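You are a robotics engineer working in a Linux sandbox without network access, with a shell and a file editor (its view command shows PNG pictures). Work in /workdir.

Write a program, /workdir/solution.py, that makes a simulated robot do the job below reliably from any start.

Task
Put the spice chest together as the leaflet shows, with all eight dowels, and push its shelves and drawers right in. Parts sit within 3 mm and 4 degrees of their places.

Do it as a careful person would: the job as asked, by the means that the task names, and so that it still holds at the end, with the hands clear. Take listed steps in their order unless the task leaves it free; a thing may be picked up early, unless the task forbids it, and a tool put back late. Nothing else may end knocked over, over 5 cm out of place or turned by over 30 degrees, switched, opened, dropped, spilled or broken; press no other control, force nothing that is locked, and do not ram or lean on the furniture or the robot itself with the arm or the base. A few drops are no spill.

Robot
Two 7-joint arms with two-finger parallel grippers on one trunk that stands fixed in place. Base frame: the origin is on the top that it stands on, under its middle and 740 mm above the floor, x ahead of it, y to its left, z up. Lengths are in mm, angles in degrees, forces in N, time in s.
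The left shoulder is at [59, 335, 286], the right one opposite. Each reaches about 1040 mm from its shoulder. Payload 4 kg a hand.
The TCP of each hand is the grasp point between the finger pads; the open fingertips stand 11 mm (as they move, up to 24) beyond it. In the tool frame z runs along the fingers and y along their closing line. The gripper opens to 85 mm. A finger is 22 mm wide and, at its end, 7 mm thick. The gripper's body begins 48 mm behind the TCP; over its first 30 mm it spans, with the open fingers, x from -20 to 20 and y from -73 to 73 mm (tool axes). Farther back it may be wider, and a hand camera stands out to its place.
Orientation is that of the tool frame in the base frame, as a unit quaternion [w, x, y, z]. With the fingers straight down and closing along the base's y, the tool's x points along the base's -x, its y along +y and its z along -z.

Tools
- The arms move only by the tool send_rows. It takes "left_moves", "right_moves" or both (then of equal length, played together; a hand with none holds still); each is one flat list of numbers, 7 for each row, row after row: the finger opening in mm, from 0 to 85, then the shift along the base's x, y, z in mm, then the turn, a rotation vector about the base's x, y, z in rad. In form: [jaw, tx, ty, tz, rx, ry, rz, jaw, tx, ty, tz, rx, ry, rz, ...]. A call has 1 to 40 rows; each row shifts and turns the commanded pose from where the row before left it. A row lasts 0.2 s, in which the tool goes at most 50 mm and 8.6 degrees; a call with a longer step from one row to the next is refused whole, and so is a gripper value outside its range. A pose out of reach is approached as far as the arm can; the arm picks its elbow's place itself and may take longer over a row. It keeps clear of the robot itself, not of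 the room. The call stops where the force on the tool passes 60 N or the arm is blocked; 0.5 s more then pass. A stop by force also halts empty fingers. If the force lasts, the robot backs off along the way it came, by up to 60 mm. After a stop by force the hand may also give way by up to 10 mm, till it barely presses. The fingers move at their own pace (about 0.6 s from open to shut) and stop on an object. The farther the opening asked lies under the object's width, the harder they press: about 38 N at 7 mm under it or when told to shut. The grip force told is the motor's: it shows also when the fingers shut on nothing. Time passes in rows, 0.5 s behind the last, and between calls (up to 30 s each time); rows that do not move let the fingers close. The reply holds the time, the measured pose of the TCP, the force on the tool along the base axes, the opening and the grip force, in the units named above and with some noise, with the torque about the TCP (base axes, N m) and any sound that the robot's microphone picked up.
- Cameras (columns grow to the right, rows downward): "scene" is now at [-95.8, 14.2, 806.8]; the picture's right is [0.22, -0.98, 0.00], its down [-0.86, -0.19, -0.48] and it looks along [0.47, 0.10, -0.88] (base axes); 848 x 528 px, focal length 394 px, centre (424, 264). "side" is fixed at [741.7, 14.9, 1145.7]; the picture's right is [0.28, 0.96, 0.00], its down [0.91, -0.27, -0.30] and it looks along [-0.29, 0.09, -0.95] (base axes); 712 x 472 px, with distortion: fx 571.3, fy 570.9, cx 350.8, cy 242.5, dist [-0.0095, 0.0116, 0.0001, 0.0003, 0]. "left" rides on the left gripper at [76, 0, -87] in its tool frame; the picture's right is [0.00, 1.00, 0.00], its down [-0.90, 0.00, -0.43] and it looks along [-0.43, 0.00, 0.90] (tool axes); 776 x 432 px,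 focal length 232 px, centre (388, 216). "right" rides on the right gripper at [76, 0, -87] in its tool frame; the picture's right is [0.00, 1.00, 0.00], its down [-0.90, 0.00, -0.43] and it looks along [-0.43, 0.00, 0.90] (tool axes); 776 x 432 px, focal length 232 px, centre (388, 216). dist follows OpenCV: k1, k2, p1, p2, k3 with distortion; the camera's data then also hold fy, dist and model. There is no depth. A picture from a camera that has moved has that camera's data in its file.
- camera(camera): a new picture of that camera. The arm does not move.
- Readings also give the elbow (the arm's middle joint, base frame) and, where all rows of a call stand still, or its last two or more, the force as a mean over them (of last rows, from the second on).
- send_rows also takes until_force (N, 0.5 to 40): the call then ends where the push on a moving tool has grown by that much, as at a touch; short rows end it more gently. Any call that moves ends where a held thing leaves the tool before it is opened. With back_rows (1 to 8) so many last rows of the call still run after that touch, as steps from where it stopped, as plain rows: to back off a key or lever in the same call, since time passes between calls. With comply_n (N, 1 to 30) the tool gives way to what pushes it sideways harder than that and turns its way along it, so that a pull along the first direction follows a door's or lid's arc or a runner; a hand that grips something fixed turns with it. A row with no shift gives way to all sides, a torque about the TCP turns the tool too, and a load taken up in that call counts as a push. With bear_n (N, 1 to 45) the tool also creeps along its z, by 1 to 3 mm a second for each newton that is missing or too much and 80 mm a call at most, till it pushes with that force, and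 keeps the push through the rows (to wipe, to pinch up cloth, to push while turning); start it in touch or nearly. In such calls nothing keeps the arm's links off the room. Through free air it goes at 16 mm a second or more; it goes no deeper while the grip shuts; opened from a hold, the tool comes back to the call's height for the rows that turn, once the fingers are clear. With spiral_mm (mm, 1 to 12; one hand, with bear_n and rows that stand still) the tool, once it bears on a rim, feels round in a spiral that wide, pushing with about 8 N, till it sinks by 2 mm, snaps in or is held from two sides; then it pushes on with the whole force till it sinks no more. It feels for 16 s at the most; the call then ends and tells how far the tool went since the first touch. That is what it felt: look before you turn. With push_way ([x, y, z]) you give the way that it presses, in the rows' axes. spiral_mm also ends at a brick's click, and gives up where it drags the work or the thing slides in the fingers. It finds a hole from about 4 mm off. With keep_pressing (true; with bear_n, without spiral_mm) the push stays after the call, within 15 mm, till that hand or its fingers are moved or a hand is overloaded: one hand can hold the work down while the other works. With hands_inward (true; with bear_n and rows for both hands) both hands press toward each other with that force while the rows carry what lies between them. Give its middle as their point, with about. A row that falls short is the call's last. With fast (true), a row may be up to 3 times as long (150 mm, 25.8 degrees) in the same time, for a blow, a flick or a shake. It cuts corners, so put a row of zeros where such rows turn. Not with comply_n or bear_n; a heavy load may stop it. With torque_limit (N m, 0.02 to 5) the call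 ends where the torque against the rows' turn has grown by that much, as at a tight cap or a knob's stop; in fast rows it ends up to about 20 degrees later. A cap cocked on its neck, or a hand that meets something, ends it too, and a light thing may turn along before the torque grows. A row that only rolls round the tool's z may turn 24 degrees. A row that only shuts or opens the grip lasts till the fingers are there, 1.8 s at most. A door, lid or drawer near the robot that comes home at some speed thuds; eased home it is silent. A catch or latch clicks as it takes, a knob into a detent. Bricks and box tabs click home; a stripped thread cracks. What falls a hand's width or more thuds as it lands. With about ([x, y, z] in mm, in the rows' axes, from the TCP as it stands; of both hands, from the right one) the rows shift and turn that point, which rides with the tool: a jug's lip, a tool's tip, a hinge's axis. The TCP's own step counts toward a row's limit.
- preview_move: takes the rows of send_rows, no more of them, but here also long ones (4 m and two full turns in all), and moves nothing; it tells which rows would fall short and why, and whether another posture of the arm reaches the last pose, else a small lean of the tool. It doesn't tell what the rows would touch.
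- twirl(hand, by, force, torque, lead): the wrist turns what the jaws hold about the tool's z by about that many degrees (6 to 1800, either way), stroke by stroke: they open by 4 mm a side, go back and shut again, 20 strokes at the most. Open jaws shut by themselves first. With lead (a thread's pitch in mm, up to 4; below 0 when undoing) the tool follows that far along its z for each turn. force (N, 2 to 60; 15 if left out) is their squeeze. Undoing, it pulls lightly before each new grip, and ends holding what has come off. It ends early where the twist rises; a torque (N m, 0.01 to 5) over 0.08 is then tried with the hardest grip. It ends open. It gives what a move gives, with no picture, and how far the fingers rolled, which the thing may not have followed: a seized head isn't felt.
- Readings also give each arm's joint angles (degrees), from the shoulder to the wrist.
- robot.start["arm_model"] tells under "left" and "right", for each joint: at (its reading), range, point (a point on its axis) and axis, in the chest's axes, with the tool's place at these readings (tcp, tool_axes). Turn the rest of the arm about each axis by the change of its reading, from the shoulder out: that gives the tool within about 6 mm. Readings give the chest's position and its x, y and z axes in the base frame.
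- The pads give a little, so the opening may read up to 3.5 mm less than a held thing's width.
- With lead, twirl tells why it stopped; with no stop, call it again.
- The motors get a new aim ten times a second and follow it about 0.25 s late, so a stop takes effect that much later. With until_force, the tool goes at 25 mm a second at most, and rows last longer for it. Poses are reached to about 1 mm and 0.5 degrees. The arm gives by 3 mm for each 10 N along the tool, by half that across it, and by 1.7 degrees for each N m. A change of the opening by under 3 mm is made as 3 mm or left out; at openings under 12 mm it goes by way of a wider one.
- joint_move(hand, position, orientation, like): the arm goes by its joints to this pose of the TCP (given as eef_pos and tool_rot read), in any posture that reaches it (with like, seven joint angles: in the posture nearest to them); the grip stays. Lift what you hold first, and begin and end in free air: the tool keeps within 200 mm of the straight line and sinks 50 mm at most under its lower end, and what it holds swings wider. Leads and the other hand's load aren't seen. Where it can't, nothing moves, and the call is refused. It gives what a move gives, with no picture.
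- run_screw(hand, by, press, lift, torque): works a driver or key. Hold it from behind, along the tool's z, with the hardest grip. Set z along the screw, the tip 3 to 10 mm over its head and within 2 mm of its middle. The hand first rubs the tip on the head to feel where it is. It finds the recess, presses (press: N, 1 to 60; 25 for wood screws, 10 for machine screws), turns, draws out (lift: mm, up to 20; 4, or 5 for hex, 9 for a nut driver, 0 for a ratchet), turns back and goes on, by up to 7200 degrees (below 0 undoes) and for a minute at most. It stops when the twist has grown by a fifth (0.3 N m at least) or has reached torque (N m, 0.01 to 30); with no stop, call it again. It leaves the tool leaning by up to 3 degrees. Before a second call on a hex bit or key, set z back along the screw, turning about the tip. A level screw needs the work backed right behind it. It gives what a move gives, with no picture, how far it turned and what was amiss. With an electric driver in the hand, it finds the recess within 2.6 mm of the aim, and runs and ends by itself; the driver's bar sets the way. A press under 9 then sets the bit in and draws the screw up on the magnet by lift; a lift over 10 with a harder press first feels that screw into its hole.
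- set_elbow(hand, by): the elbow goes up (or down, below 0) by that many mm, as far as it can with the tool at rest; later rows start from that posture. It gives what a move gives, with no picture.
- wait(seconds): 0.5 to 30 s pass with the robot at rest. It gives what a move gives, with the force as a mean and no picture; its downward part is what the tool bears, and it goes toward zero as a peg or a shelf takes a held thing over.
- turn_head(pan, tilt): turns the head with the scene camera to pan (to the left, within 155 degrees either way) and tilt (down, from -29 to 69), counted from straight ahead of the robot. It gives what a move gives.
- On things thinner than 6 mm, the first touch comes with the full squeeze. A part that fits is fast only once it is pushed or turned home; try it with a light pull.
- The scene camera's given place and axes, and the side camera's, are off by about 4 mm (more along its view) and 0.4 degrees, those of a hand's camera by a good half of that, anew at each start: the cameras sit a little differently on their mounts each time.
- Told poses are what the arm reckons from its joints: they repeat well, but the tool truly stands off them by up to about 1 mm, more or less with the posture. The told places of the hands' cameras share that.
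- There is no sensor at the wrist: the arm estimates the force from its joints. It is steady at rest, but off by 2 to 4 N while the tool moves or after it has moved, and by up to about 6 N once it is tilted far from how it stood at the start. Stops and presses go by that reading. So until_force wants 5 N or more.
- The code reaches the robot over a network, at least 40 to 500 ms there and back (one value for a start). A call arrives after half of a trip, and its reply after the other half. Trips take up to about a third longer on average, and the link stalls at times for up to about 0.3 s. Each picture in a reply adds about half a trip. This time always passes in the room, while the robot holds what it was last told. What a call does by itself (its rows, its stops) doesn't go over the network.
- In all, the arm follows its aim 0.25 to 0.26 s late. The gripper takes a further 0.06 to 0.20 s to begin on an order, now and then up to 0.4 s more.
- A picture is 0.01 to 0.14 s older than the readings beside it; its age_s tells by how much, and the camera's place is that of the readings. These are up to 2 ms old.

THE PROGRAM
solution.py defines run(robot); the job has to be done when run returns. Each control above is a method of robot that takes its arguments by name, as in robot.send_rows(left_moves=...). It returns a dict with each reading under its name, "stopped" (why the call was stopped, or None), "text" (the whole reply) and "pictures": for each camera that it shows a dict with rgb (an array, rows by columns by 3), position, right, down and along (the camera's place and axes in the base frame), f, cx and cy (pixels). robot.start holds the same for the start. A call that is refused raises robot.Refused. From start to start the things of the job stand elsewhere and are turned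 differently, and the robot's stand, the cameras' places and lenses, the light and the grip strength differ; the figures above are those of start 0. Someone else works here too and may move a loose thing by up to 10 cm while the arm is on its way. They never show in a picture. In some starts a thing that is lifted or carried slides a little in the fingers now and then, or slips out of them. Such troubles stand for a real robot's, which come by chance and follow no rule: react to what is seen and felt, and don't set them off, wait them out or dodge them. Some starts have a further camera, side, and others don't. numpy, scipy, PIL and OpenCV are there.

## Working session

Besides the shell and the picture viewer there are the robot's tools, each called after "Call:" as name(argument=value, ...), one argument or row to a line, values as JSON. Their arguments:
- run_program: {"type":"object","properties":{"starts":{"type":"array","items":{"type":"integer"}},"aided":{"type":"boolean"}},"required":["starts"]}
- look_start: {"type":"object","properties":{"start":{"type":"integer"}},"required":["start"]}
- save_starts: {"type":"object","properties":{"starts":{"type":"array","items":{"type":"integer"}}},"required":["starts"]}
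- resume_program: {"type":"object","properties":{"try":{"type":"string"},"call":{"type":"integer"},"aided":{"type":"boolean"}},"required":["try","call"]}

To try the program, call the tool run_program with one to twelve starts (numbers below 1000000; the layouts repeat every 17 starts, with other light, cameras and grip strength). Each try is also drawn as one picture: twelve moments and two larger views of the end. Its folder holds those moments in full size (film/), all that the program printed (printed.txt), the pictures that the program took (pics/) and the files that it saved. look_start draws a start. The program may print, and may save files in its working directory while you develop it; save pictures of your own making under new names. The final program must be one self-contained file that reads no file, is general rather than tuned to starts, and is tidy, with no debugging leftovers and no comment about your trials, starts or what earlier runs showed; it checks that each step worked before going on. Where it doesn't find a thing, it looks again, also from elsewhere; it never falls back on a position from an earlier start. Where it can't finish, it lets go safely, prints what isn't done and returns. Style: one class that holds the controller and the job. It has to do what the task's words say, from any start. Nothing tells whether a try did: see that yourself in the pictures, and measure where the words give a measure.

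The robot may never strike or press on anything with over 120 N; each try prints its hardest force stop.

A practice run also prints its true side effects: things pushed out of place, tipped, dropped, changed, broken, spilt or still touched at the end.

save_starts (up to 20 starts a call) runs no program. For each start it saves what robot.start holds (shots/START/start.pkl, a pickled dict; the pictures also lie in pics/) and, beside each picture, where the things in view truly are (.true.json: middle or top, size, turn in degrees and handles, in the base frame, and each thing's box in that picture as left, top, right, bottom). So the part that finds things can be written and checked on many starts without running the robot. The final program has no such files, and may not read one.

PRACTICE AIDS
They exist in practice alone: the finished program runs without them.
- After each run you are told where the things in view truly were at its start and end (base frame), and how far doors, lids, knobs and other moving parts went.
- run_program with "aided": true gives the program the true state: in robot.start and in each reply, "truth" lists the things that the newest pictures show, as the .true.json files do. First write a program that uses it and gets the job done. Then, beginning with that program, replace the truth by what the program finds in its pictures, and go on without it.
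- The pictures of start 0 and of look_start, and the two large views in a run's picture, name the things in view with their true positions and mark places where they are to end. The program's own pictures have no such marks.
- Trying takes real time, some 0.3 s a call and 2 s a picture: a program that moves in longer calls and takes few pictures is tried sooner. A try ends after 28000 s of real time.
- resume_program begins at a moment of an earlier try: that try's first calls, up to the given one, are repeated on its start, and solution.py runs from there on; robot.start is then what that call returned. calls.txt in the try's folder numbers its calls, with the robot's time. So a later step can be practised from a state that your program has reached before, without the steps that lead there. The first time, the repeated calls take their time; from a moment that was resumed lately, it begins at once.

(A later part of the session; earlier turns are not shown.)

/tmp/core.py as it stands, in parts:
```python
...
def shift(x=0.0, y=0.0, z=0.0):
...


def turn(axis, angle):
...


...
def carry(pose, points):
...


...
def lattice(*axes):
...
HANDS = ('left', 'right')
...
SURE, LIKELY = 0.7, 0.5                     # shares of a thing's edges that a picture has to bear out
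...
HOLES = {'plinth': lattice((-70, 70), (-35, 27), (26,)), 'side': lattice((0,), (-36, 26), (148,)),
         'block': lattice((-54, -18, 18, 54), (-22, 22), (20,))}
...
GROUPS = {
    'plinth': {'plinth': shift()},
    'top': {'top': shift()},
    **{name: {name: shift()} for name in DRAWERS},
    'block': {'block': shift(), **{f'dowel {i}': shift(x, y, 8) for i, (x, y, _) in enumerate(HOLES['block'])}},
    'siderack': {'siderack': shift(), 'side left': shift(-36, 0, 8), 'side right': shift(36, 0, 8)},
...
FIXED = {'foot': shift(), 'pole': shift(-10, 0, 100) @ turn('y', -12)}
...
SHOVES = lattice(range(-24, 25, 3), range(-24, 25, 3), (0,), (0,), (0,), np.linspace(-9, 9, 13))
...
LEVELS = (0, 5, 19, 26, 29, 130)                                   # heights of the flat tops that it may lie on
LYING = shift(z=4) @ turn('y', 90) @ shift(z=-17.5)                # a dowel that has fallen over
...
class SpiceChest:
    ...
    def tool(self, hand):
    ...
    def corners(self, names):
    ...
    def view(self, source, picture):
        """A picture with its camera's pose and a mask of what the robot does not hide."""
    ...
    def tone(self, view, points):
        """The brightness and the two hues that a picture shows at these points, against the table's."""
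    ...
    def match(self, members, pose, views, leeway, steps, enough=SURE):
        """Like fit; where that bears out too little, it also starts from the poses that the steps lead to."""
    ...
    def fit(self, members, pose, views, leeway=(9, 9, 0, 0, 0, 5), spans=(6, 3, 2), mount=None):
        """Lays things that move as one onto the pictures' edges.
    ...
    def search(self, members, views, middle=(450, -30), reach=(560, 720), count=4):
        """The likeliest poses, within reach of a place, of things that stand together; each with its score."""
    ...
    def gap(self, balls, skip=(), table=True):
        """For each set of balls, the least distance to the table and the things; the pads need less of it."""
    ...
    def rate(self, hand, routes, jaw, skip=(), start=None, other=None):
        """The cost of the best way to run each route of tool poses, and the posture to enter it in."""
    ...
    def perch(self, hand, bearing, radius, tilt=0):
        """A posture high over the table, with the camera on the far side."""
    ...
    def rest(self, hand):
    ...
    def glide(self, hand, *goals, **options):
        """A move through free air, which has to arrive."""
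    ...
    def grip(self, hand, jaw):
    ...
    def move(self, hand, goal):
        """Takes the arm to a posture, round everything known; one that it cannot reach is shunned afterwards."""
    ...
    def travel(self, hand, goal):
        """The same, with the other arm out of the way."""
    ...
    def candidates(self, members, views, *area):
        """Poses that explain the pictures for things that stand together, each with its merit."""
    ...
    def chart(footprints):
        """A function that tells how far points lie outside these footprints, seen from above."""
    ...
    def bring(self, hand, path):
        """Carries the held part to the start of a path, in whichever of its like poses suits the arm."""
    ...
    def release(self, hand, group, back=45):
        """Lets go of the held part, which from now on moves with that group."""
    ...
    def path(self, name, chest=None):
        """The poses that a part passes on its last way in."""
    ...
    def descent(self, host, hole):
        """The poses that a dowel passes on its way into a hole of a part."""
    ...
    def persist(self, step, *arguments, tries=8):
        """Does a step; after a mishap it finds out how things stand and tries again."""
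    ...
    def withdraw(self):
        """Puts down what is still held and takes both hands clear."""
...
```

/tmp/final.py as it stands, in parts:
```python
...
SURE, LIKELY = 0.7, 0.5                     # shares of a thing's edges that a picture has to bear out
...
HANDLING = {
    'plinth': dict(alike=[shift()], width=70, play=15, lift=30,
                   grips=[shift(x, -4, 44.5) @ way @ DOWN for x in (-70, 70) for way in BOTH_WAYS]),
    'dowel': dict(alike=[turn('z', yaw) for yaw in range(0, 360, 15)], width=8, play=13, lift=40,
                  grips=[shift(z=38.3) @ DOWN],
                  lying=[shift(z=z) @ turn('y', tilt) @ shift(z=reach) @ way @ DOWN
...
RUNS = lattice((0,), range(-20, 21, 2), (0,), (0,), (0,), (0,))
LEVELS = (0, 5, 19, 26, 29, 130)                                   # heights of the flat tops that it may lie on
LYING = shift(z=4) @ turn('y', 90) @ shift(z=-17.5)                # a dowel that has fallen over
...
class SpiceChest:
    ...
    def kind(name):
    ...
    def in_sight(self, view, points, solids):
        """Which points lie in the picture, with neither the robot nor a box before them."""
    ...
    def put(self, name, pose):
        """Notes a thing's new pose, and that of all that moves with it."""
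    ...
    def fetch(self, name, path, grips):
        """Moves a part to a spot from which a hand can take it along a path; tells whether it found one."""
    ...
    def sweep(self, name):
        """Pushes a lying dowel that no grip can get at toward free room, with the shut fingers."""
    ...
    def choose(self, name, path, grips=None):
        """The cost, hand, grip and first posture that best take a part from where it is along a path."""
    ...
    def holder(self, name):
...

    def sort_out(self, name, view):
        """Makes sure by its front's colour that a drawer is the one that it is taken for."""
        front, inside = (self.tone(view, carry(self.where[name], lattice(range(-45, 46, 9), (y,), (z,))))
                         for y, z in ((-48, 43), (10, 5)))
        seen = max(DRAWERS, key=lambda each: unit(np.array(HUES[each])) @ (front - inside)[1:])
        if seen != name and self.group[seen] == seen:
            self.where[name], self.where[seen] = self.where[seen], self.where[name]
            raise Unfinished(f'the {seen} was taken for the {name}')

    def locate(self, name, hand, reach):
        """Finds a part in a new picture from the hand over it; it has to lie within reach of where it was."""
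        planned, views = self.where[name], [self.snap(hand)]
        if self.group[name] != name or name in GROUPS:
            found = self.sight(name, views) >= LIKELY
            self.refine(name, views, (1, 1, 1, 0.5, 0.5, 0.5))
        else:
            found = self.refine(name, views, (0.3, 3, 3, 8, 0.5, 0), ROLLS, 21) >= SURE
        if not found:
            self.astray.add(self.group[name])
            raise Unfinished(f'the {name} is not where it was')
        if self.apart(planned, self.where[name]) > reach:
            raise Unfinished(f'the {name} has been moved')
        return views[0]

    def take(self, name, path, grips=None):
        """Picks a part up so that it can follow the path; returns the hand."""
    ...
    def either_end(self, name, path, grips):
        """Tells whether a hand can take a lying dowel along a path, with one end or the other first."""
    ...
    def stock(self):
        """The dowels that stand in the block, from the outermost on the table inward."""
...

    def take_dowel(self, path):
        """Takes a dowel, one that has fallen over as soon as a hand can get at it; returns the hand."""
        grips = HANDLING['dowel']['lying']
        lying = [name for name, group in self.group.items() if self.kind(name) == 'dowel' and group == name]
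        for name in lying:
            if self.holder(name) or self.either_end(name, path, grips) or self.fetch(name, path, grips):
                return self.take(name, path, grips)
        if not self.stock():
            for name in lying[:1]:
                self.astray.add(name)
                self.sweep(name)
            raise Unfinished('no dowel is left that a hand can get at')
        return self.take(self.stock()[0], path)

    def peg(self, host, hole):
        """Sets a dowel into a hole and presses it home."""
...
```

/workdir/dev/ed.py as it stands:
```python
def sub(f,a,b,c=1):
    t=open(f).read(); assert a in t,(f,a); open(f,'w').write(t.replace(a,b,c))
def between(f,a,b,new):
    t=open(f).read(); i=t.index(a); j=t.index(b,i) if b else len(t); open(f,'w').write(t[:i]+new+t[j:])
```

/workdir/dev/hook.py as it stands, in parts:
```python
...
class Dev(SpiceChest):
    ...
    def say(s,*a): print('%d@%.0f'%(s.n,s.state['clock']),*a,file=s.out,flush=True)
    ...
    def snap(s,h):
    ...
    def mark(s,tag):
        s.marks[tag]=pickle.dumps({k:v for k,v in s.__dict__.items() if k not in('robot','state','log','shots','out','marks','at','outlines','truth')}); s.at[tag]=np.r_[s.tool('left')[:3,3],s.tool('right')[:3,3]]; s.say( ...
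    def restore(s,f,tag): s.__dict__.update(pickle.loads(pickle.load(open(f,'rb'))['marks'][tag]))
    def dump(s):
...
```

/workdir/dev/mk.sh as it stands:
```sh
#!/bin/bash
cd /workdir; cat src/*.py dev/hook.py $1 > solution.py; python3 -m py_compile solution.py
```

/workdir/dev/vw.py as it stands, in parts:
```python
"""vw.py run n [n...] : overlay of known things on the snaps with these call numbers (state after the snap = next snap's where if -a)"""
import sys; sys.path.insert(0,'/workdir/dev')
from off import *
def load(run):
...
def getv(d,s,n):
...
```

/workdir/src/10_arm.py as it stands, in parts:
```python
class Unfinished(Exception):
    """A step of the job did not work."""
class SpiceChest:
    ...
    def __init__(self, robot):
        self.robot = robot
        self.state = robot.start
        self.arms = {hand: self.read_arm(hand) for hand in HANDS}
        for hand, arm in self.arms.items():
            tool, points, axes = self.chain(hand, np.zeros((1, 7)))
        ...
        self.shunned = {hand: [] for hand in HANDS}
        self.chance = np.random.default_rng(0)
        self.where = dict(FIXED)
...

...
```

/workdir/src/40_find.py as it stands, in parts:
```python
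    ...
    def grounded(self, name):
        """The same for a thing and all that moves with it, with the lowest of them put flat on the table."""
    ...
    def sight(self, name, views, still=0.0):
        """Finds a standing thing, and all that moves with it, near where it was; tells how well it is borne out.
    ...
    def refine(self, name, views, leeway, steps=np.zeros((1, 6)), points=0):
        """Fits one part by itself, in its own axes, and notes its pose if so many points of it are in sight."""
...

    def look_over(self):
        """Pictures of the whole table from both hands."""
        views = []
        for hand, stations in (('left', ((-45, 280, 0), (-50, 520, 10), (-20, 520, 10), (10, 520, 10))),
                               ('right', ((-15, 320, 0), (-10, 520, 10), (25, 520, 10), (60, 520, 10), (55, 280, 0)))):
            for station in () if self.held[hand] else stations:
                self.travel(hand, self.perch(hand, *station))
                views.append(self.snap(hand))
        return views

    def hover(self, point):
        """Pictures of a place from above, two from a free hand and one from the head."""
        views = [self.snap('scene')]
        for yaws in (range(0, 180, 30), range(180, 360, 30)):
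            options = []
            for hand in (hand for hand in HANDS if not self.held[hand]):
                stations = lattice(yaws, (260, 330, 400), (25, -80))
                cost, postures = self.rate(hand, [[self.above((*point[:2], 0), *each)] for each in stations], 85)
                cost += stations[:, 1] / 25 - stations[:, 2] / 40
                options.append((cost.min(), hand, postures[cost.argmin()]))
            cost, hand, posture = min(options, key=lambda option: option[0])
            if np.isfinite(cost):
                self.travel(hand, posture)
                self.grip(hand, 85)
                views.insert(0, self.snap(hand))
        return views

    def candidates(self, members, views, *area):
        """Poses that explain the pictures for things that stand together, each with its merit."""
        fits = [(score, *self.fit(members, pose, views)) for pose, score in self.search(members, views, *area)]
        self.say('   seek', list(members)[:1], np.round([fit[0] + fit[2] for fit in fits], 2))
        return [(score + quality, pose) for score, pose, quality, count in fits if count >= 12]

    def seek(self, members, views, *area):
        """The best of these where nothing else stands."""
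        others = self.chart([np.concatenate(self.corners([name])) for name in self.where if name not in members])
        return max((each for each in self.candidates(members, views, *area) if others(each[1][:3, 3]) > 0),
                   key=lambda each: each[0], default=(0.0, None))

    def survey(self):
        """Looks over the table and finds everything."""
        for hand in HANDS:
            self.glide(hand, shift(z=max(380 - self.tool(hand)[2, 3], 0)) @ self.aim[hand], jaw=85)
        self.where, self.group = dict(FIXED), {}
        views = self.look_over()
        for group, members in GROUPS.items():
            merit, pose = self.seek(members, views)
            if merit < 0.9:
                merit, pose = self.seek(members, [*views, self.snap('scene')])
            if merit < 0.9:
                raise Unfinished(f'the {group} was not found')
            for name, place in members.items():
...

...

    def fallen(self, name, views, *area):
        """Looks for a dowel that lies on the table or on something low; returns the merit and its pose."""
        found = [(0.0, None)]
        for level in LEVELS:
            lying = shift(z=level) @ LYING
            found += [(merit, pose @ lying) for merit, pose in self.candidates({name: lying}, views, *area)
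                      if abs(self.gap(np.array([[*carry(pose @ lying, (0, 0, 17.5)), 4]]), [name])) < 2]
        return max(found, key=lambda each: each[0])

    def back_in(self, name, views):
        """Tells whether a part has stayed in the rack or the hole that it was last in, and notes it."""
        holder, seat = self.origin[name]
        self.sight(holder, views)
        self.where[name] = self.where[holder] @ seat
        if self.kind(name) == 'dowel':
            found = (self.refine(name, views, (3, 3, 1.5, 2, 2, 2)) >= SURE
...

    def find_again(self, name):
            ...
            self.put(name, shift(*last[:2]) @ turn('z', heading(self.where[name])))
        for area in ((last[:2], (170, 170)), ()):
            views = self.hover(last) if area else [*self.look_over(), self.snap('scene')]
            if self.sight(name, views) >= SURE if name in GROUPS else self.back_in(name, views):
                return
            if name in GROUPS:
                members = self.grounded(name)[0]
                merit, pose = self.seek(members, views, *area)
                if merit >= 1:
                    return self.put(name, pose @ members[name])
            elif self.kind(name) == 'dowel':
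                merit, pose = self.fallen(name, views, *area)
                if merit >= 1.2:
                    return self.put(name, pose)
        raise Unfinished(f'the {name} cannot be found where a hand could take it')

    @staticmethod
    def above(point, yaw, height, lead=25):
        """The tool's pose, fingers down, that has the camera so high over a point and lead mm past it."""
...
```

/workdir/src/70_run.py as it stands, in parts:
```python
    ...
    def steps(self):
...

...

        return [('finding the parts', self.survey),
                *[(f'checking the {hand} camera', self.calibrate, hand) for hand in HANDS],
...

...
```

View /tmp/m.png

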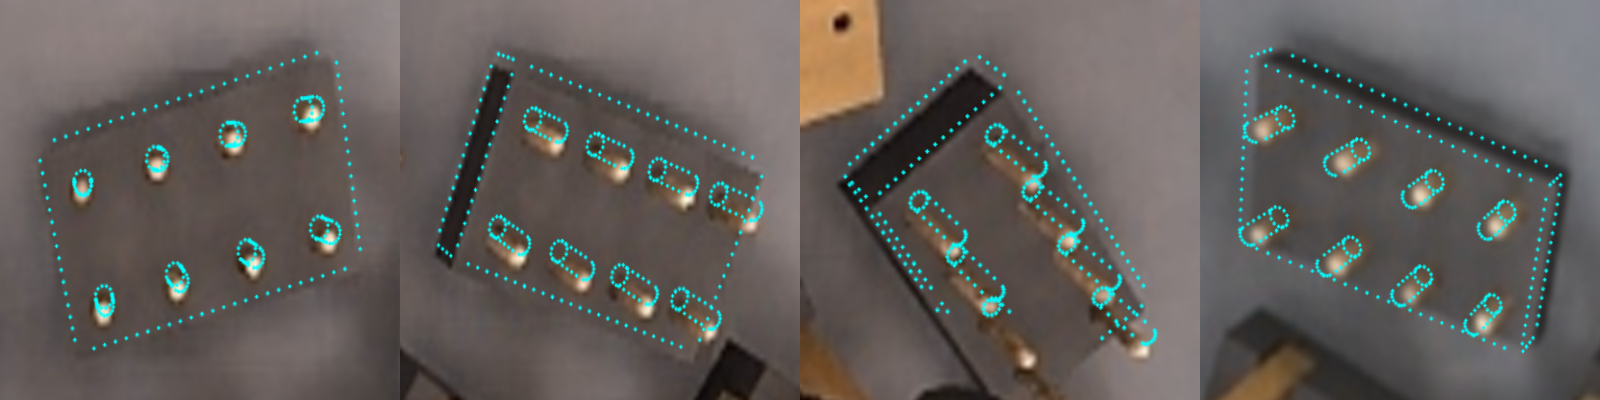

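```bash
cd /workdir && cat > /tmp/a5.py <<'E'
import sys,os; sys.path.insert(0,'/workdir/dev')
from vw import *
for r in sorted(glob.glob('runs/040*')+glob.glob('runs/035*'))[int(sys.argv[1])::2]:
    d,s=load(os.path.basename(r)); s.say=lambda *a:None
    W=pickle.loads(d['marks']['finding the parts'])['where']
    ns=[v['n'] for v in d['views'] if v['hand']!='scene'][:9]; V=[getv(d,s,n)[0] for n in ns]; out=[]
    for g in ('block','stand'):
        before=[n for k in list(GROUPS)[:list(GROUPS).index(g)] for n in GROUPS[k]]
        s.where={**FIXED,**{n:W[n] for n in before}}
        for src in (HANDS,('left',),('right',)):
            C=s.candidates(GROUPS[g],[v for v in V if v['source'] in src])
            ok=[np.linalg.norm((p-W[g])[:3,3])<20 for m,p in C]
            out.append('%.2f/%.2f'%(max([m for (m,p),o in zip(C,ok) if o],default=0),max([m for (m,p),o in zip(C,ok) if not o],default=0)))
        out.append('|')
    print(r[5:],*out,flush=True)
E
(python3 /tmp/a5.py 0 > /tmp/o0 2>&1 & sleep 2; python3 /tmp/a5.py 1 > /tmp/o1 2>&1; wait); cat /tmp/o0 /tmp/o1
```

```text
035_start77 1.22/0.66 1.47/0.84 1.55/0.98 | 1.08/0.68 0.95/0.84 0.00/0.58 |
035_start79 1.25/0.81 0.00/0.90 1.39/0.78 | 1.35/1.06 1.23/0.98 1.38/1.14 |
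035_start81 1.09/0.83 1.17/0.80 1.31/0.93 | 1.20/0.86 1.35/0.88 1.16/0.62 |
035_start83 1.25/0.85 1.38/0.90 1.20/0.83 | 1.47/1.07 1.53/1.25 1.24/0.86 |
035_start86 1.10/0.73 1.32/0.81 1.31/0.93 | 1.04/0.82 1.20/0.92 0.00/0.58 |
040_start84 1.16/0.67 1.24/0.90 1.42/0.95 | 1.27/0.90 1.35/1.02 1.12/0.68 |
040_start87 1.17/0.87 1.22/0.79 1.28/1.00 | 1.09/0.75 1.23/0.76 0.00/0.76 |
040_start89 0.89/0.71 1.14/0.90 1.17/0.75 | 1.11/0.82 1.31/0.92 1.08/0.74 |
040_start91 1.23/0.79 1.48/0.93 1.52/0.86 | 1.09/0.80 1.15/0.85 0.00/0.66 |
040_start93 1.33/0.89 1.31/0.82 1.43/0.97 | 1.09/0.84 1.20/0.91 0.00/0.69 |
035_start78 1.40/0.96 1.28/0.90 1.62/1.06 | 1.18/0.83 1.16/0.94 0.00/0.55 |
035_start80 1.07/0.66 1.18/0.82 1.29/0.88 | 1.27/0.85 1.24/0.93 0.00/0.54 |
035_start82 0.96/0.65 1.20/0.87 1.22/0.83 | 1.19/0.86 1.31/0.98 0.00/0.61 |
035_start84 1.14/0.69 1.36/0.96 1.39/0.95 | 1.28/0.90 1.34/1.03 1.11/0.71 |
035_start92 1.46/1.01 0.00/0.98 1.53/0.86 | 1.13/0.88 1.07/0.70 1.32/1.03 |
040_start85 1.31/0.97 1.26/1.00 1.47/1.08 | 1.20/0.81 1.21/0.93 0.69/0.68 |
040_start88 1.18/0.68 1.13/0.81 1.42/0.99 | 1.07/0.77 1.11/0.79 1.12/0.79 |
040_start90 1.24/0.81 1.42/0.78 1.45/0.94 | 1.26/0.95 1.44/1.03 1.15/0.63 |
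040_start92 1.44/0.81 0.00/0.97 1.50/0.85 | 1.17/0.90 1.07/0.71 1.28/1.03 |
040_start97 1.13/0.67 1.46/0.77 1.16/0.78 | 1.04/0.79 1.23/0.87 0.00/0.59 |
```

```bash
cd /workdir && python3 - <<'E'
import sys; sys.path.insert(0,'/workdir/dev')
from ed import *
f='src/40_find.py'
between(f,"            merit, pose = self.seek(members, views)\n            if merit < 0.9:","                raise Unfinished(f'the {group} was not found')","""            found = [self.seek(members, views)]
            if found[0][0] < 1.25:          # the two cameras need not agree well before they are checked
                found += [self.seek(members, [view for view in views if view['source'] == hand]) for hand in HANDS]
            merit, pose = max(found, key=lambda each: each[0])
            if merit < 0.95:
""")
between(f,"    def look_over","    def candidates",'''    def look_over(self):
        """Pictures of the whole table from both hands, from other places than the last time."""
        views, turned = [], next(self.bearings)
        for hand, stations in (('left', ((-45, 280, 0), (-50, 520, 10), (-20, 520, 10), (10, 520, 10))),
                               ('right', ((-15, 320, 0), (-10, 520, 10), (25, 520, 10), (60, 520, 10), (55, 280, 0)))):
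            for bearing, *station in () if self.held[hand] else stations:
                self.travel(hand, self.perch(hand, bearing + turned, *station))
                views.append(self.snap(hand))
        return views

    def hover(self, point):
        """Pictures of a place from above, two from a free hand and one from the head."""
        views = [self.snap('scene')]
        for yaws in (range(0, 180, 30), range(180, 360, 30)):
            stations, options = lattice(yaws, (260, 330, 400), (0, 18, 36)), []
            routes = [[shift(*point[:2]) @ turn('z', yaw) @ turn('y', tilt) @ self.above((0, 0, 0), 0, away, away / 5)]
                      for yaw, away, tilt in stations]
            for hand in (hand for hand in HANDS if not self.held[hand]):
                cost, postures = self.rate(hand, routes, 85)
                cost += stations[:, 1] / 25 + stations[:, 2] / 10 + self.chance.uniform(0, 2, len(cost))
                options.append((cost.min(), hand, postures[cost.argmin()]))
            cost, hand, posture = min(options, key=lambda option: option[0])
            if np.isfinite(cost):
                self.travel(hand, posture)
                self.grip(hand, 85)
                views.insert(0, self.snap(hand))
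        return views

''')
between(f,"    def seek(","    def survey",'''    def seek(self, members, views, *area):
        """The best of these where nothing else stands."""
        others = self.chart([np.concatenate(self.corners([name])) for name in self.where if name not in members])
        found = [each for each in self.candidates(members, views, *area) if others(each[2][:3, 3]) > 0]
        if not found:
            return 0.0, None
        score, _, pose = max(found, key=lambda each: each[0] + each[1])
        pose, quality, _ = self.match(members, pose, views, (9, 9, 0, 0, 0, 5), SHOVES, LIKELY)
        return score + quality, pose

''')
sub(f,"return [(score + quality, pose) for score, pose, quality, count in fits if count >= 12]","return [(score, quality, pose) for score, pose, quality, count in fits if count >= 12]")
sub(f,'"""Poses that explain the pictures for things that stand together, each with its merit."""','"""Likely poses of things that stand together, each after its score and the share of edges borne out."""')
sub('src/10_arm.py',"        self.chance =","        self.bearings = itertools.cycle((0, 8, -8))\n        self.chance =")
sub('dev/hook.py',"'outlines','truth')","'outlines','truth','bearings')")
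E
cat > /tmp/a6.py <<'E'
import sys,os; sys.path.insert(0,'/workdir/dev')
from vw import *
cases=[('040_start91','dowel 5',(506,513),(414,-123)),('035_start80','dowel 3',(449,455),(343,-120)),('037_start80','dowel 3',(596,603),(342,-132)),('037_start80','dowel 3',(633,641),(360,-281)),('037_start80','dowel 3',(665,674),(170,275)),('035_start77','dowel 0',(173,181),None),('040_start91','dowel 5',(579,586),(414,-123))]
for r,name,(a,b),at in cases:
    d,s=load(r); s.say=lambda *a:None
    ns=[v['n'] for v in d['views'] if a<=v['n']<=b]; V=[getv(d,s,n)[0] for n in ns][::-1]; v=getv(d,s,ns[-1])[1]
    if at is None: at=[t['centre'][:2] for t in v['truth'] if 'fluted' in t['name'] and t['tilt']>45][0]
    print(r,ns,at)
    for level in LEVELS:
      for k,stance in enumerate((LYING,shift())):
        place=shift(z=level)@stance; m={name:place}
        for sc,q,p in s.candidates(m,V,at,(170,170)):
            g=s.gap(np.array([[*carry(p,(0,0,level+4)),4]]),[name])
            if abs(g)<2 and sc+q>1.1:
                pts=carry(p@place,lattice((0,),(0,),(30,33) if k else (6,12,17,23,29)))
                print('  ',level,'LS'[k],'TRUE ' if np.linalg.norm(p[:2,3]-at)<5 else 'false',p[:2,3].round(),'%.2f+%.2f=%.2f'%(sc,q,sc+q),['%.2f/%d'%s.fit(m,p,[w],(.7,.7,0,0,0,1),(2,))[1:] for w in V],[s.tone(w,pts)[:2].round(1).tolist().__str__()[:0]+'%.1f,%.1f'%tuple(s.tone(w,pts)[:2]) for w in V])
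E
python3 /tmp/a6.py
```

```text
040_start91 [506, 509, 513] (414, -123)
   19 S TRUE  [ 413. -124.] 1.00+0.70=1.70 ['0.73/30', '1.00/30', '0.81/30'] ['0.4,0.3', '0.3,0.4', '-0.3,0.3']
   26 S false [499. -29.] 0.75+0.38=1.14 ['0.00/0', '0.38/13', '0.00/0'] ['-4.9,-0.0', '0.0,0.4', '0.0,0.3']
035_start80 [449, 452, 455] (343, -120)
   0 L TRUE  [ 343. -119.] 0.68+0.89=1.56 ['0.80/30', '0.90/30', '0.97/30'] ['0.1,0.5', '0.1,0.5', '-0.2,0.3']
   0 S false [ 337. -120.] 0.90+0.59=1.49 ['0.70/30', '0.63/30', '0.46/30'] ['0.2,0.4', '0.1,0.4', '-1.2,0.6']
   26 L false [ 190. -172.] 0.40+0.77=1.17 ['0.70/30', '0.71/30', '0.82/30'] ['-1.2,0.1', '-1.3,0.0', '-1.4,0.2']
037_start80 [596, 599, 603] (342, -132)
   0 L TRUE  [ 342. -132.] 0.68+0.80=1.48 ['0.77/30', '0.65/26', '1.00/17'] ['-0.0,0.5', '-0.2,0.5', '-0.3,0.3']
   19 S false [ 207. -152.] 0.90+0.22=1.12 ['0.24/30', '0.27/30', '0.12/27'] ['-0.1,0.1', '-0.1,0.1', '-0.5,0.0']
   26 S false [ 173. -186.] 0.77+0.36=1.13 ['0.63/8', '0.23/30', '0.38/30'] ['-0.9,0.1', '-0.2,0.1', '-0.5,0.1']
037_start80 [633, 638, 641] (360, -281)
   0 L TRUE  [ 360. -282.] 0.52+0.89=1.40 ['1.00/30', '0.83/30', '1.00/3'] ['0.3,0.2', '0.3,0.3', '-1.6,0.1']
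037_start80 [665, 671, 674] (170, 275)
   0 S false [ 92. 264.] 1.00+0.16=1.16 ['0.00/0', '0.00/0', '0.16/30'] ['-0.4,0.8', '-1.3,0.3', '-0.8,-0.0']
   0 S false [134. 296.] 1.00+0.26=1.26 ['0.00/0', '0.00/0', '0.26/26'] ['-0.8,0.5', '-1.2,0.2', '-1.2,0.2']
   0 S false [240. 341.] 0.83+0.42=1.25 ['0.00/18', '0.00/0', '1.00/13'] ['-5.0,-0.2', '-1.6,0.1', '0.0,0.2']
   26 L false [112. 132.] 0.47+0.86=1.33 ['0.00/0', '0.00/0', '0.85/30'] ['-1.4,0.5', '-0.1,0.6', '-0.4,0.5']
   29 L false [112. 131.] 0.47+0.84=1.31 ['0.00/0', '0.00/0', '0.84/30'] ['-1.4,0.2', '-0.2,0.6', '-0.4,0.5']
035_start77 [173, 176, 180] [398.0, -166.0]
   19 L TRUE  [ 398. -166.] 0.52+0.90=1.42 ['1.00/30', '0.83/30', '0.93/28'] ['0.3,0.3', '0.3,0.2', '-0.2,0.3']
   19 S TRUE  [ 398. -166.] 0.99+0.43=1.42 ['0.77/30', '0.29/30', '0.33/30'] ['0.3,0.3', '0.3,0.2', '-0.7,0.1']
040_start91 [579, 582, 586] (414, -123)
   19 L false [377. -11.] 0.55+0.74=1.29 ['0.00/0', '0.00/0', '0.71/30'] ['-4.8,-0.0', '-5.0,-0.0', '-0.9,0.8']
   26 L false [518. -51.] 0.45+0.76=1.22 ['0.00/0', '0.00/0', '0.75/27'] ['-4.8,-0.0', '-5.0,-0.0', '-0.4,0.5']
   29 L false [521. -51.] 0.45+0.81=1.26 ['0.00/0', '0.00/0', '0.81/27'] ['-4.8,-0.0', '-5.0,-0.0', '-0.4,0.6']
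```

```bash
cd /workdir && python3 - <<'E'
import sys; sys.path.insert(0,'/workdir/dev')
from ed import *
f='src/40_find.py'
between(f,"    def fallen(","    def back_in",'''    def fallen(self, name, views, *area):
        """Looks for a dowel that lies or stands loose on the table or on something; returns the merit and its pose."""
        found, solids = [(0.0, None)], self.solids([each for each in self.where if each != name])
        for level, stance in itertools.product(LEVELS, (LYING, shift())):
            place = shift(z=level) @ stance
            for score, quality, pose in self.candidates({name: place}, views, *area):
                end = carry(pose @ place, [(0, 0, 30)])
                borne = abs(self.gap(np.array([[*carry(pose, (0, 0, level + 4)), 4]]), [name])) < 2
                bright = any(self.in_sight(view, end, solids)[0] and self.tone(view, end)[0] > -0.5
                             for view in views if view['source'] in HANDS)
                if borne and bright and quality > 0.55:
                    found.append((score / 2 + quality, pose @ place))
        return max(found, key=lambda each: each[0])

''')
between(f,"        for area in ((last[:2], (170, 170)), ()):","        raise Unfinished(f'the {name} cannot be found","""        views = self.hover(last)
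        for area, needed in (((last[:2], (170, 170)), 1.3), ((), 1)):
            views += [] if area else self.look_over()
            if self.sight(name, views) >= SURE if name in GROUPS else self.back_in(name, views):
                return
            if name in GROUPS:
                members = self.grounded(name)[0]
                merit, pose = self.seek(members, views, *area)
                if merit >= needed:
                    return self.put(name, pose @ members[name])
            elif self.kind(name) == 'dowel':
                merit, pose = self.fallen(name, views, *area)
                if merit >= 0.9:
                    return self.put(name, pose)
""")
sub('src/50_handle.py',"""        else:
            found = self.refine(name, views, (0.3, 3""","""        elif self.upright(name):
            found = self.refine(name, views, (3, 3, 0.5, 0.3, 0.3, 0)) >= SURE
        else:
            found = self.refine(name, views, (0.3, 3""")
sub('src/50_handle.py',"    def sort_out(","""    def upright(self, name):
        return self.where[name][2, 2] > 0.9

    def sort_out(""")
between('src/70_run.py',"    def take_dowel","        return self.take(self.stock()[0], path)",'''    def take_dowel(self, path):
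        """Takes a dowel, one that has fallen as soon as a hand can get at it; returns the hand."""
        grips = HANDLING['dowel']['lying']
        loose = [name for name, group in self.group.items() if self.kind(name) == 'dowel' and group == name]
        for name in loose:
            if self.holder(name) or self.upright(name) and np.isfinite(self.choose(name, path)[0]):
                return self.take(name, path)
            if self.either_end(name, path, grips) or self.fetch(name, path, grips):
                return self.take(name, path, grips)
        if not self.stock():
            for name in loose[:1]:
                self.astray.add(name)
                self.sweep(name)
            raise Unfinished('no dowel is left that a hand can get at')
''')
sub('src/00_head.py',"# heights of the flat tops that it may lie on","# heights of the tops that a dowel may fall onto")
E
python3 dev/final.py /tmp/final.py; dev/mk.sh dev/body.py
```

```text
2008 lines
```

Call:
resume_program(
  try="040_start91",
  call=504,
  aided=true,
)

```text
start 91: the program ran to its end; ended at 699 s after 0 calls; force stops 0; side effects: chest dowel is still touched; picture: runs/041_start91/film.png
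truly, at the start (base frame, mm): chest plinth middle [492.0, -24.0, 13.0], turned -52.0 degrees; chest side middle [267.0, 13.0, 82.0], turned 69.0 degrees; chest side middle [293.0, 80.0, 82.0], turned -111.0 degrees; chest back middle [106.0, -79.0, 82.0], turned 58.0 degrees; chest shelf middle [208.0, -142.0, 62.0], turned 58.0 degrees; chest shelf middle [159.0, -111.0, 62.0], turned 58.0 degrees; fluted dowel middle [380.0, -225.0, 26.0], turned 76.0 degrees; fluted dowel middle [388.0, -190.0, 26.0], turned 76.0 degrees; fluted dowel middle [397.0, -155.0, 26.0], turned 76.0 degrees; fluted dowel middle [405.0, -120.0, 26.0], turned 76.0 degrees; fluted dowel middle [337.0, -215.0, 26.0], turned 76.0 degrees; fluted dowel middle [345.0, -180.0, 26.0], turned 76.0 degrees; fluted dowel middle [354.0, -145.0, 26.0], turned 76.0 degrees; fluted dowel middle [363.0, -110.0, 26.0], turned 76.0 degrees; chest top middle [666.0, 389.0, 27.0], turned 37.0 degrees; spice drawer middle [831.0, 297.0, 21.0], turned 86.0 degrees
truly, at the end (base frame, mm): chest plinth middle [474.0, 20.0, 13.0], turned -11.0 degrees; chest side middle [406.0, 35.0, 100.0], turned -11.0 degrees; chest side middle [543.0, 8.0, 100.0], turned 169.0 degrees; chest back middle [484.0, 72.0, 100.0], turned 169.0 degrees; chest shelf middle [473.0, 16.0, 74.0], turned -11.0 degrees; chest shelf middle [473.0, 16.0, 126.0], turned -11.0 degrees; fluted dowel middle [399.0, -1.0, 28.0], turned 169.0 degrees; fluted dowel middle [410.0, 60.0, 28.0], turned 169.0 degrees; fluted dowel middle [548.0, 34.0, 28.0], turned 138.0 degrees; fluted dowel middle [411.0, 60.0, 170.0], turned 88.0 degrees; fluted dowel middle [536.0, -27.0, 27.0], turned 123.0 degrees; fluted dowel middle [399.0, -1.0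, 169.0], turned 110.0 degrees; fluted dowel middle [523.0, -15.0, 262.0], turned 150.0 degrees; fluted dowel middle [361.0, -109.0, 26.0], turned 77.0 degrees; chest top middle [666.0, 389.0, 27.0], turned 37.0 degrees; spice drawer middle [831.0, 297.0, 21.0], turned 86.0 degrees
FAILED FileNotFoundError(2, 'No such file or directory')
```

Call:
resume_program(
  try="040_start87",
  call=695,
  aided=true,
)

```text
start 87: the program ran to its end; ended at 1155 s after 75 calls; force stops 0; side effects: none; picture: runs/042_start87/film.png
truly, at the start (base frame, mm): chest plinth middle [426.0, 67.0, 13.0], turned -129.0 degrees; chest side middle [148.0, 29.0, 82.0], turned 46.0 degrees; chest side middle [199.0, 81.0, 82.0], turned -134.0 degrees; chest back middle [99.0, -102.0, 82.0], turned 26.0 degrees; chest shelf middle [151.0, -210.0, 62.0], turned 26.0 degrees; chest shelf middle [126.0, -158.0, 62.0], turned 26.0 degrees; fluted dowel middle [428.0, -159.0, 26.0], turned 47.0 degrees; fluted dowel middle [453.0, -133.0, 26.0], turned 47.0 degrees; fluted dowel middle [477.0, -106.0, 26.0], turned 47.0 degrees; fluted dowel middle [502.0, -80.0, 26.0], turned 47.0 degrees; fluted dowel middle [396.0, -129.0, 26.0], turned 47.0 degrees; fluted dowel middle [420.0, -103.0, 26.0], turned 47.0 degrees; fluted dowel middle [445.0, -76.0, 26.0], turned 47.0 degrees; fluted dowel middle [469.0, -50.0, 26.0], turned 47.0 degrees; chest top middle [699.0, 469.0, 27.0], turned -121.0 degrees; spice drawer middle [781.0, 291.0, 21.0], turned 123.0 degrees
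truly, at the end (base frame, mm): chest plinth middle [326.0, 178.0, 13.0], turned 67.0 degrees; chest side middle [297.0, 114.0, 100.0], turned 66.0 degrees; chest side middle [352.0, 243.0, 100.0], turned -113.0 degrees; chest back middle [277.0, 199.0, 100.0], turned 67.0 degrees; chest shelf middle [330.0, 177.0, 74.0], turned -113.0 degrees; chest shelf middle [329.0, 177.0, 126.0], turned -113.0 degrees; chest top middle [325.0, 178.0, 201.0], turned 67.0 degrees; spice drawer middle [338.0, 172.0, 47.0], turned 66.0 degrees; spice drawer middle [338.0, 173.0, 99.0], turned 66.0 degrees; spice drawer middle [338.0, 173.0, 151.0], turned 66.0 degrees; spice chest leaflet middle [360.0, 519.0, 133.0], turned 63.0 degrees
ALL DONE
```

```bash
cd /workdir && for r in 91 87; do grep -v "seek \['dowel" $(ls -d runs/*start$r | tail -1)/log.txt | cut -c1-170 | head -16; done
```

```text
0@698 Traceback (most recent call last):
  File "solution.py", line 2098, in run
    try: body(s)
         ~~~~^^^
  File "solution.py", line 2103, in body
    tag=s.auto() if s.state['clock']>1 else None
        ~~~~~~^^
  File "solution.py", line 2070, in auto
    m=pickle.load(open(f.replace('log.txt','dump.pkl'),'rb'))
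                  ~~~~^^^^^^^^^^^^^^^^^^^^^^^^^^^^^^^^^^^^^^
FileNotFoundError: [Errno 2] No such file or directory: '/workdir/runs/020_start35/dump.pkl'

695@1041 restored /workdir/runs/040_start87/log.txt mishap 695 0.5
703@1050    sight drawer red left 0.32 496 [25.51 -4.58  1.79 -0.82]
703@1050    seek ['drawer red'] [1.75 1.   0.92 1.29]
703@1050 fetch drawer red 9.7
703@1050 aside drawer red [575. 300.] 150.0
703@1050 take drawer red left cost 5.1 6
705@1059    sight drawer red left 0.74 161 [-0.15  1.23 -0.78 -0.05]
705@1059    refine drawer red 0.72 161 [ 0.27  0.03 -0.13  0.28 -0.19  0.16]
705@1059    hue drawer red drawer red [-0.27  0.3  -0.31] [-0.09  0.8  -0.26]
707@1062    sight drawer red left 0.74 151 [-0.46  0.01  0.98  0.04]
707@1062    refine drawer red 0.73 151 [-0.13 -0.05  0.03 -0.15  0.19 -0.06]
713@1073    HELD off drawer red [-1.5  0.8  0.6] yaw 0 tilt 0
713@1073    grip q 0.91 108 [-0.01  0.12  0.43 -0.11 -0.12  0.04]
717@1078 take drawer red left cost 5.5 6
719@1083    sight drawer red left 0.66 218 [1.18 0.33 0.74 0.39]
719@1083    refine drawer red 0.82 218 [ 0.32 -0.61 -0.55 -0.72 -0.48 -0.32]
```

```bash
cd /workdir && sed -n 500,507p runs/040_start91/calls.txt; cat > /tmp/a6.py <<'E'
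import sys,os; sys.path.insert(0,'/workdir/dev')
from vw import *
cases=[('040_start91','dowel 5',(506,513),(414,-123)),('035_start80','dowel 3',(449,455),(343,-120)),('037_start80','dowel 3',(596,603),(342,-132)),('037_start80','dowel 3',(633,641),(360,-281)),('037_start80','dowel 3',(665,674),(170,275)),('035_start77','dowel 0',(173,181),(398,-166)),('040_start91','dowel 5',(579,586),(414,-123)),('040_start91','dowel 5',(588,613),None)]
for r,name,(a,b),at in cases:
    d,s=load(r); s.say=lambda *a:None
    ns=[v['n'] for v in d['views'] if a<=v['n']<=b]; V=[getv(d,s,n)[0] for n in ns][::-1]; t=time.time()
    m,p=s.fallen(name,V,*((at,(170,170)) if at else ())); print(r,len(V),at,'%.2f'%m,p is not None and carry(p,[(0,0,17.5)]),'%.0fs'%(time.time()-t))
    if a==506:
        s.where[name]=p; s.group[name]=name; print(s.upright(name),s.choose(name,s.descent('side right',HOLES['side'][0]))[:2])
E
python3 /tmp/a6.py
```

```text
500 694.2 s send_rows
501 695.0 s send_rows
502 696.0 s send_rows
503 697.2 s send_rows
504 699.0 s joint_move
505 699.1 s camera
506 699.4 s camera
507 700.9 s joint_move
040_start91 3 (414, -123) 1.20 [[ 412.83 -123.59   36.5 ]] 3s
True (np.float64(2.6262266997527086), 'right')
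035_start80 3 (343, -120) 1.23 [[ 343.2  -119.45    4.  ]] 3s
037_start80 3 (342, -132) 1.14 [[ 341.53 -132.23    4.  ]] 3s
037_start80 3 (360, -281) 1.15 [[ 360.41 -282.33    4.  ]] 3s
037_start80 3 (170, 275) 0.00 False 3s
035_start77 3 (398, -166) 1.16 [[ 398.35 -165.8    23.  ]] 3s
040_start91 3 (414, -123) 0.00 False 3s
040_start91 13 None 1.30 [[ 414.07 -123.52   36.5 ]] 39s
```

```bash
cd /workdir && grep MARK runs/040_start91/log.txt | head -4; cat > /tmp/b1.py <<'E'
def body(s):
    s.restore('/workdir/runs/040_start91/dump.pkl','checking the right camera'); s.aim={h:s.tool(h) for h in HANDS}
    for k,spot in enumerate((s.where['block']@shift(36,0,20.5),s.where['block']@shift(0,-85,0.5))):
        name=s.stock()[0]; path=[shift(z=50)@spot,spot]
        hand=s.take(name,path); s.bring(hand,path); s.glide(hand,spot@s.held[hand][1],step=8); s.release(hand,name); s.astray.add(name)
        s.move(hand,s.rest(hand))
        s.persist(s.peg,'plinth',HOLES['plinth'][k])
    s.withdraw()
E
dev/mk.sh /tmp/b1.py
```

```text
23@69 MARK finding the parts
37@97 MARK checking the left camera
51@128 MARK checking the right camera
88@173 MARK dowel 1 of the plinth
```

Call:
resume_program(
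  try="040_start91",
  call=51,
  aided=true,
)

```text
start 91: the program ran to its end; ended at 352 s after 143 calls; force stops 0; side effects: none; picture: runs/043_start91/film.png
truly, at the start (base frame, mm): chest plinth middle [492.0, -24.0, 13.0], turned -52.0 degrees; chest side middle [267.0, 13.0, 82.0], turned 69.0 degrees; chest side middle [293.0, 80.0, 82.0], turned -111.0 degrees; chest back middle [106.0, -79.0, 82.0], turned 58.0 degrees; chest shelf middle [208.0, -142.0, 62.0], turned 58.0 degrees; chest shelf middle [159.0, -111.0, 62.0], turned 58.0 degrees; fluted dowel middle [380.0, -225.0, 26.0], turned 76.0 degrees; fluted dowel middle [388.0, -190.0, 26.0], turned 76.0 degrees; fluted dowel middle [397.0, -155.0, 26.0], turned 76.0 degrees; fluted dowel middle [405.0, -120.0, 26.0], turned 76.0 degrees; fluted dowel middle [337.0, -215.0, 26.0], turned 76.0 degrees; fluted dowel middle [345.0, -180.0, 26.0], turned 76.0 degrees; fluted dowel middle [354.0, -145.0, 26.0], turned 76.0 degrees; fluted dowel middle [363.0, -110.0, 26.0], turned 76.0 degrees; chest top middle [666.0, 389.0, 27.0], turned 37.0 degrees; spice drawer middle [831.0, 297.0, 21.0], turned 86.0 degrees
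truly, at the end (base frame, mm): chest plinth middle [492.0, -24.0, 13.0], turned -52.0 degrees; chest side middle [267.0, 13.0, 82.0], turned 69.0 degrees; chest side middle [293.0, 80.0, 82.0], turned -111.0 degrees; chest back middle [106.0, -79.0, 82.0], turned 58.0 degrees; chest shelf middle [208.0, -142.0, 62.0], turned 58.0 degrees; chest shelf middle [159.0, -111.0, 62.0], turned 58.0 degrees; fluted dowel middle [422.0, 10.0, 28.0], turned 114.0 degrees; fluted dowel middle [456.0, -188.0, 18.0], turned 76.0 degrees; fluted dowel middle [397.0, -155.0, 26.0], turned 76.0 degrees; fluted dowel middle [405.0, -120.0, 26.0], turned 76.0 degrees; fluted dowel middle [471.0, 48.0, 28.0], turned 81.0 degrees; fluted dowel middle [345.0, -179.0, 26.0], turned 76.0 degrees; fluted dowel middle [354.0, -145.0, 26.0], turned 76.0 degrees; fluted dowel middle [363.0, -110.0, 26.0], turned 76.0 degrees; chest top middle [666.0, 389.0, 27.0], turned 37.0 degrees; spice drawer middle [831.0, 297.0, 21.0], turned 86.0 degrees
```

```bash
cd /workdir && grep -v "seek \['dowel" $(ls -d runs/*start91 | tail -1)/log.txt | cut -c1-170 | head -60
```

```text
51@128 take dowel 0 right cost 9.2 8
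53@132    sight dowel 0 right 0.92 238 [-3.25 -0.5  -0.28  0.26]
53@132    refine dowel 0 1.00 21 [ 0.13  0.1  -0.05 -0.04 -0.04  0.  ]
55@134    sight dowel 0 right 0.94 212 [ 0.05  0.32 -0.09 -0.02]
55@134    refine dowel 0 1.00 20 [-0.05  0.05 -0.02 -0.    0.01 -0.  ]
74@168    sight block right 0.76 714 [ 0.92 -0.07  1.    0.08]
74@168    refine dowel 0 0.50 60 [ 0.13 -0.15  0.42  0.13 -0.78  0.  ]
74@168 take dowel 0 right cost 2.5 8
76@174    refine dowel 0 0.93 30 [ 0.34  0.58 -0.02 -0.    0.03  0.  ]
78@176    refine dowel 0 0.85 30 [-0.43 -0.31  0.01 -0.05 -0.04  0.  ]
85@185    HELD off dowel 0 [-0.   0.8 -1. ] yaw -14 tilt 0
86@185    sight plinth right 0.99 114 [-0.04 -0.16 -0.22 -0.02]
86@185    register scene 0.95 142 [ 0.13  1.75  0.28 -0.09 -0.01  0.01]
94@193       6.9/1 7.3/7 8.6/11 9.0/15 9.8/16 11.0/17 11.0/1 side [0.1 0. ] [ 2. -0.]
94@193    depth 7.978029540137939
109@206       4.3/7 4.5/13 4.4/17 4.6/20 6.7/24 7.4/28 13.5/25 13.7/32 13.8/38 13.8/44 13.3/4 side [-0.1 -0.3] [-4. -4.]
109@206    stands out -0.7706720565803682
110@207 take dowel 2 right cost 8.3 8
112@210    sight dowel 2 right 0.97 210 [-1.02 -0.17 -0.56 -0.1 ]
112@210    refine dowel 2 0.85 20 [ 0.11  0.03 -0.06  0.03  0.   -0.  ]
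114@213    sight dowel 2 right 0.96 209 [ 0.11  0.05 -0.36  0.03]
114@213    refine dowel 2 0.95 20 [-0.03 -0.18 -0.06  0.06 -0.02 -0.  ]
135@245    sight block right 0.89 747 [-0.1  -0.43 -1.29 -0.15]
135@245    refine dowel 2 0.41 58 [-0.04  0.98  0.07 -0.11 -0.13  0.  ]
154@274    sight block right 0.90 2376 [ 0.32 -0.08 -0.53 -0.01]
154@274    refine dowel 2 0.33 162 [-0.28 -0.26 -0.54 -0.28 -0.03 -0.03]
154@274 fetch dowel 2 inf
154@274 take dowel 1 left cost 9.9 8
158@313    sight dowel 1 left 0.92 205 [ 0.21 -0.91 -0.23  0.04]
158@313    refine dowel 1 1.00 21 [-0.12  0.05 -0.05 -0.09  0.01  0.  ]
160@316    sight dowel 1 left 0.98 105 [ 0.09  0.04 -0.24 -0.04]
160@316    refine dowel 1 1.00 18 [-0.26  0.12 -0.18  0.05 -0.05  0.  ]
168@325    HELD off dowel 1 [-1.5  0.4 -1.3] yaw 43 tilt 1
169@325    sight plinth left 0.92 119 [ 0.96 -1.62  0.23 -0.22]
169@325    register scene 0.96 164 [ 1.15 -0.48  0.04  0.01  0.04  0.01]
177@333       6.8/3 7.3/7 8.6/12 10.0/14 10.7/16 10.7/1 side [-0.1  0.5] [ 1. -3.]
177@333    depth 7.692062689285407
192@346       4.1/6 4.3/11 4.3/16 4.8/19 7.5/21 10.8/21 12.5/26 13.8/29 13.9/34 13.9/41 13.3/3 side [ 0.6 -0.5] [-1. -1.]
192@346    stands out -0.6241911014921744
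```

```bash
cd /workdir && python3 - <<'E'
import sys; sys.path.insert(0,'/workdir/dev')
from ed import *
f='src/40_find.py'
between(f,"    def candidates(","    def survey",'''    def seek(self, members, views, *area):
        """The merit and the pose that best explain the pictures for things that stand together, clear of the rest."""
        others = self.chart([np.concatenate(self.corners([name])) for name in self.where if name not in members])
        fits = [(score, *self.fit(members, pose, views)) for pose, score in self.search(members, views, *area)
                if others(pose[:3, 3]) > 0]
        self.say('   seek', list(members)[:1], np.round([fit[0] + fit[2] for fit in fits], 2))
        if not fits:
            return 0.0, None
        score, pose, *_ = max(fits, key=lambda fit: fit[0] + fit[2] * (fit[3] >= 12))
        pose, quality, count = self.match(members, pose, views, (9, 9, 0, 0, 0, 5), SHOVES, LIKELY)
        return score + quality * (count >= 12), pose

''')
between(f,"            for score, quality, pose in self.candidates({name: place}","        return max(found, key","""            for guess, score in self.search({name: place}, views, *area, count=12):
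                pose, quality, _ = self.fit({name: place}, guess, views)
                end = carry(pose @ place, [(0, 0, 30)])
                borne = abs(self.gap(np.array([[*carry(pose, (0, 0, level + 4)), 4]]), [name])) < 2
                tones = [self.tone(view, end)[0] for view in views
                         if view['source'] in HANDS and borne and self.in_sight(view, end, solids)[0]]
                if tones and np.median(tones) > -0.5 and quality > 0.55:
                    self.say('   fallen', level, end, '%.2f %.2f %d' % (score, quality, _), np.round(tones, 1))
                    found.append((score / 2 + quality, pose @ place))
""")
sub('/tmp/a6.py',"cases=[","cases=[('043_start91','dowel 2',(127,135),(456,-188)),('043_start91','dowel 2',(127,154),None),('037_start80','dowel 3',(665,694),None),")
sub('/tmp/a6.py',"; s.say=lambda *a:None","")
E
python3 /tmp/a6.py
```

```text
   fallen 0 [[ 456.73 -187.4    30.  ]] 0.82 0.60 60 [0.4 0.4]
043_start91 2 (456, -188) 1.01 [[ 456.73 -187.4    17.5 ]] 4s
   fallen 0 [[562.74 386.18   4.  ]] 0.48 0.60 159 [-0.7 -0.5  0.1 -0.3 -0.4 -0.5]
043_start91 11 None 0.84 [[570.45 376.34   4.  ]] 40s
   fallen 26 [[609.34 276.78  30.  ]] 0.52 0.57 139 [-0.4 -0.5  0.  -0.7]
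   fallen 130 [[541.92 511.23 134.  ]] 0.61 0.60 180 [-0.1 -0.4 -0.4 -0.2]
037_start80 13 None 0.91 [[532.9  502.58 134.  ]] 44s
   fallen 19 [[ 412.83 -123.59   49.  ]] 1.00 0.70 90 [0.4 0.3]
   fallen 26 [[511.63 -50.32  30.  ]] 0.43 0.57 63 [-0.2]
   fallen 26 [[385.21 -25.8   30.  ]] 0.32 0.63 55 [0. 0.]
040_start91 3 (414, -123) 1.20 [[ 412.83 -123.59   36.5 ]] 5s
True (np.float64(2.6262266997527086), 'right')
   fallen 0 [[ 355.54 -117.47    4.  ]] 0.68 0.89 90 [-0.1 -0. ]
   fallen 0 [[ 337.06 -120.49   30.  ]] 0.90 0.59 90 [0.2 0.1]
035_start80 3 (343, -120) 1.23 [[ 343.2  -119.45    4.  ]] 5s
   fallen 0 [[ 351.23 -124.35    4.  ]] 0.68 0.80 70 [-0.1 -0.4]
   fallen 5 [[ 331.04 -139.2     9.  ]] 0.46 0.61 75 [ 0. -0.]
   fallen 19 [[ 351.78 -125.39   23.  ]] 0.37 0.56 73 [-0.6 -0.3]
037_start80 3 (342, -132) 1.14 [[ 341.53 -132.23    4.  ]] 6s
   fallen 0 [[ 363.65 -270.26    4.  ]] 0.52 0.89 63 [0.3 0.3]
037_start80 3 (360, -281) 1.15 [[ 360.41 -282.33    4.  ]] 5s
   fallen 26 [[190.65 111.47  30.  ]] 0.36 0.71 84 [-0.1 -0.2]
037_start80 3 (170, 275) 0.89 [[202.89 108.92  30.  ]] 5s
   fallen 19 [[ 406.3  -156.15   23.  ]] 0.52 0.90 88 [0.3 0.3]
035_start77 3 (398, -166) 1.16 [[ 398.35 -165.8    23.  ]] 5s
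040_start91 3 (414, -123) 0.00 False 5s
   fallen 19 [[ 414.07 -123.52   49.  ]] 0.98 0.81 199 [ 0.3  0.3 -0.2  0.   0.2]
040_start91 13 None 1.30 [[ 414.07 -123.52   36.5 ]] 48s
```

```bash
cd /workdir && sed -i 's/if merit >= 0.9:/if merit >= 0.97:/' src/40_find.py && grep -n 'candidates' src/*.py dev/dry.py dev/hook.py; python3 dev/final.py /tmp/final.py; dev/mk.sh dev/body.py; df -h /workdir | tail -1; du -sh runs
```

```text
2005 lines
/dev/vda        252G  6.8G   75G   9% /
5.2G	runs
```

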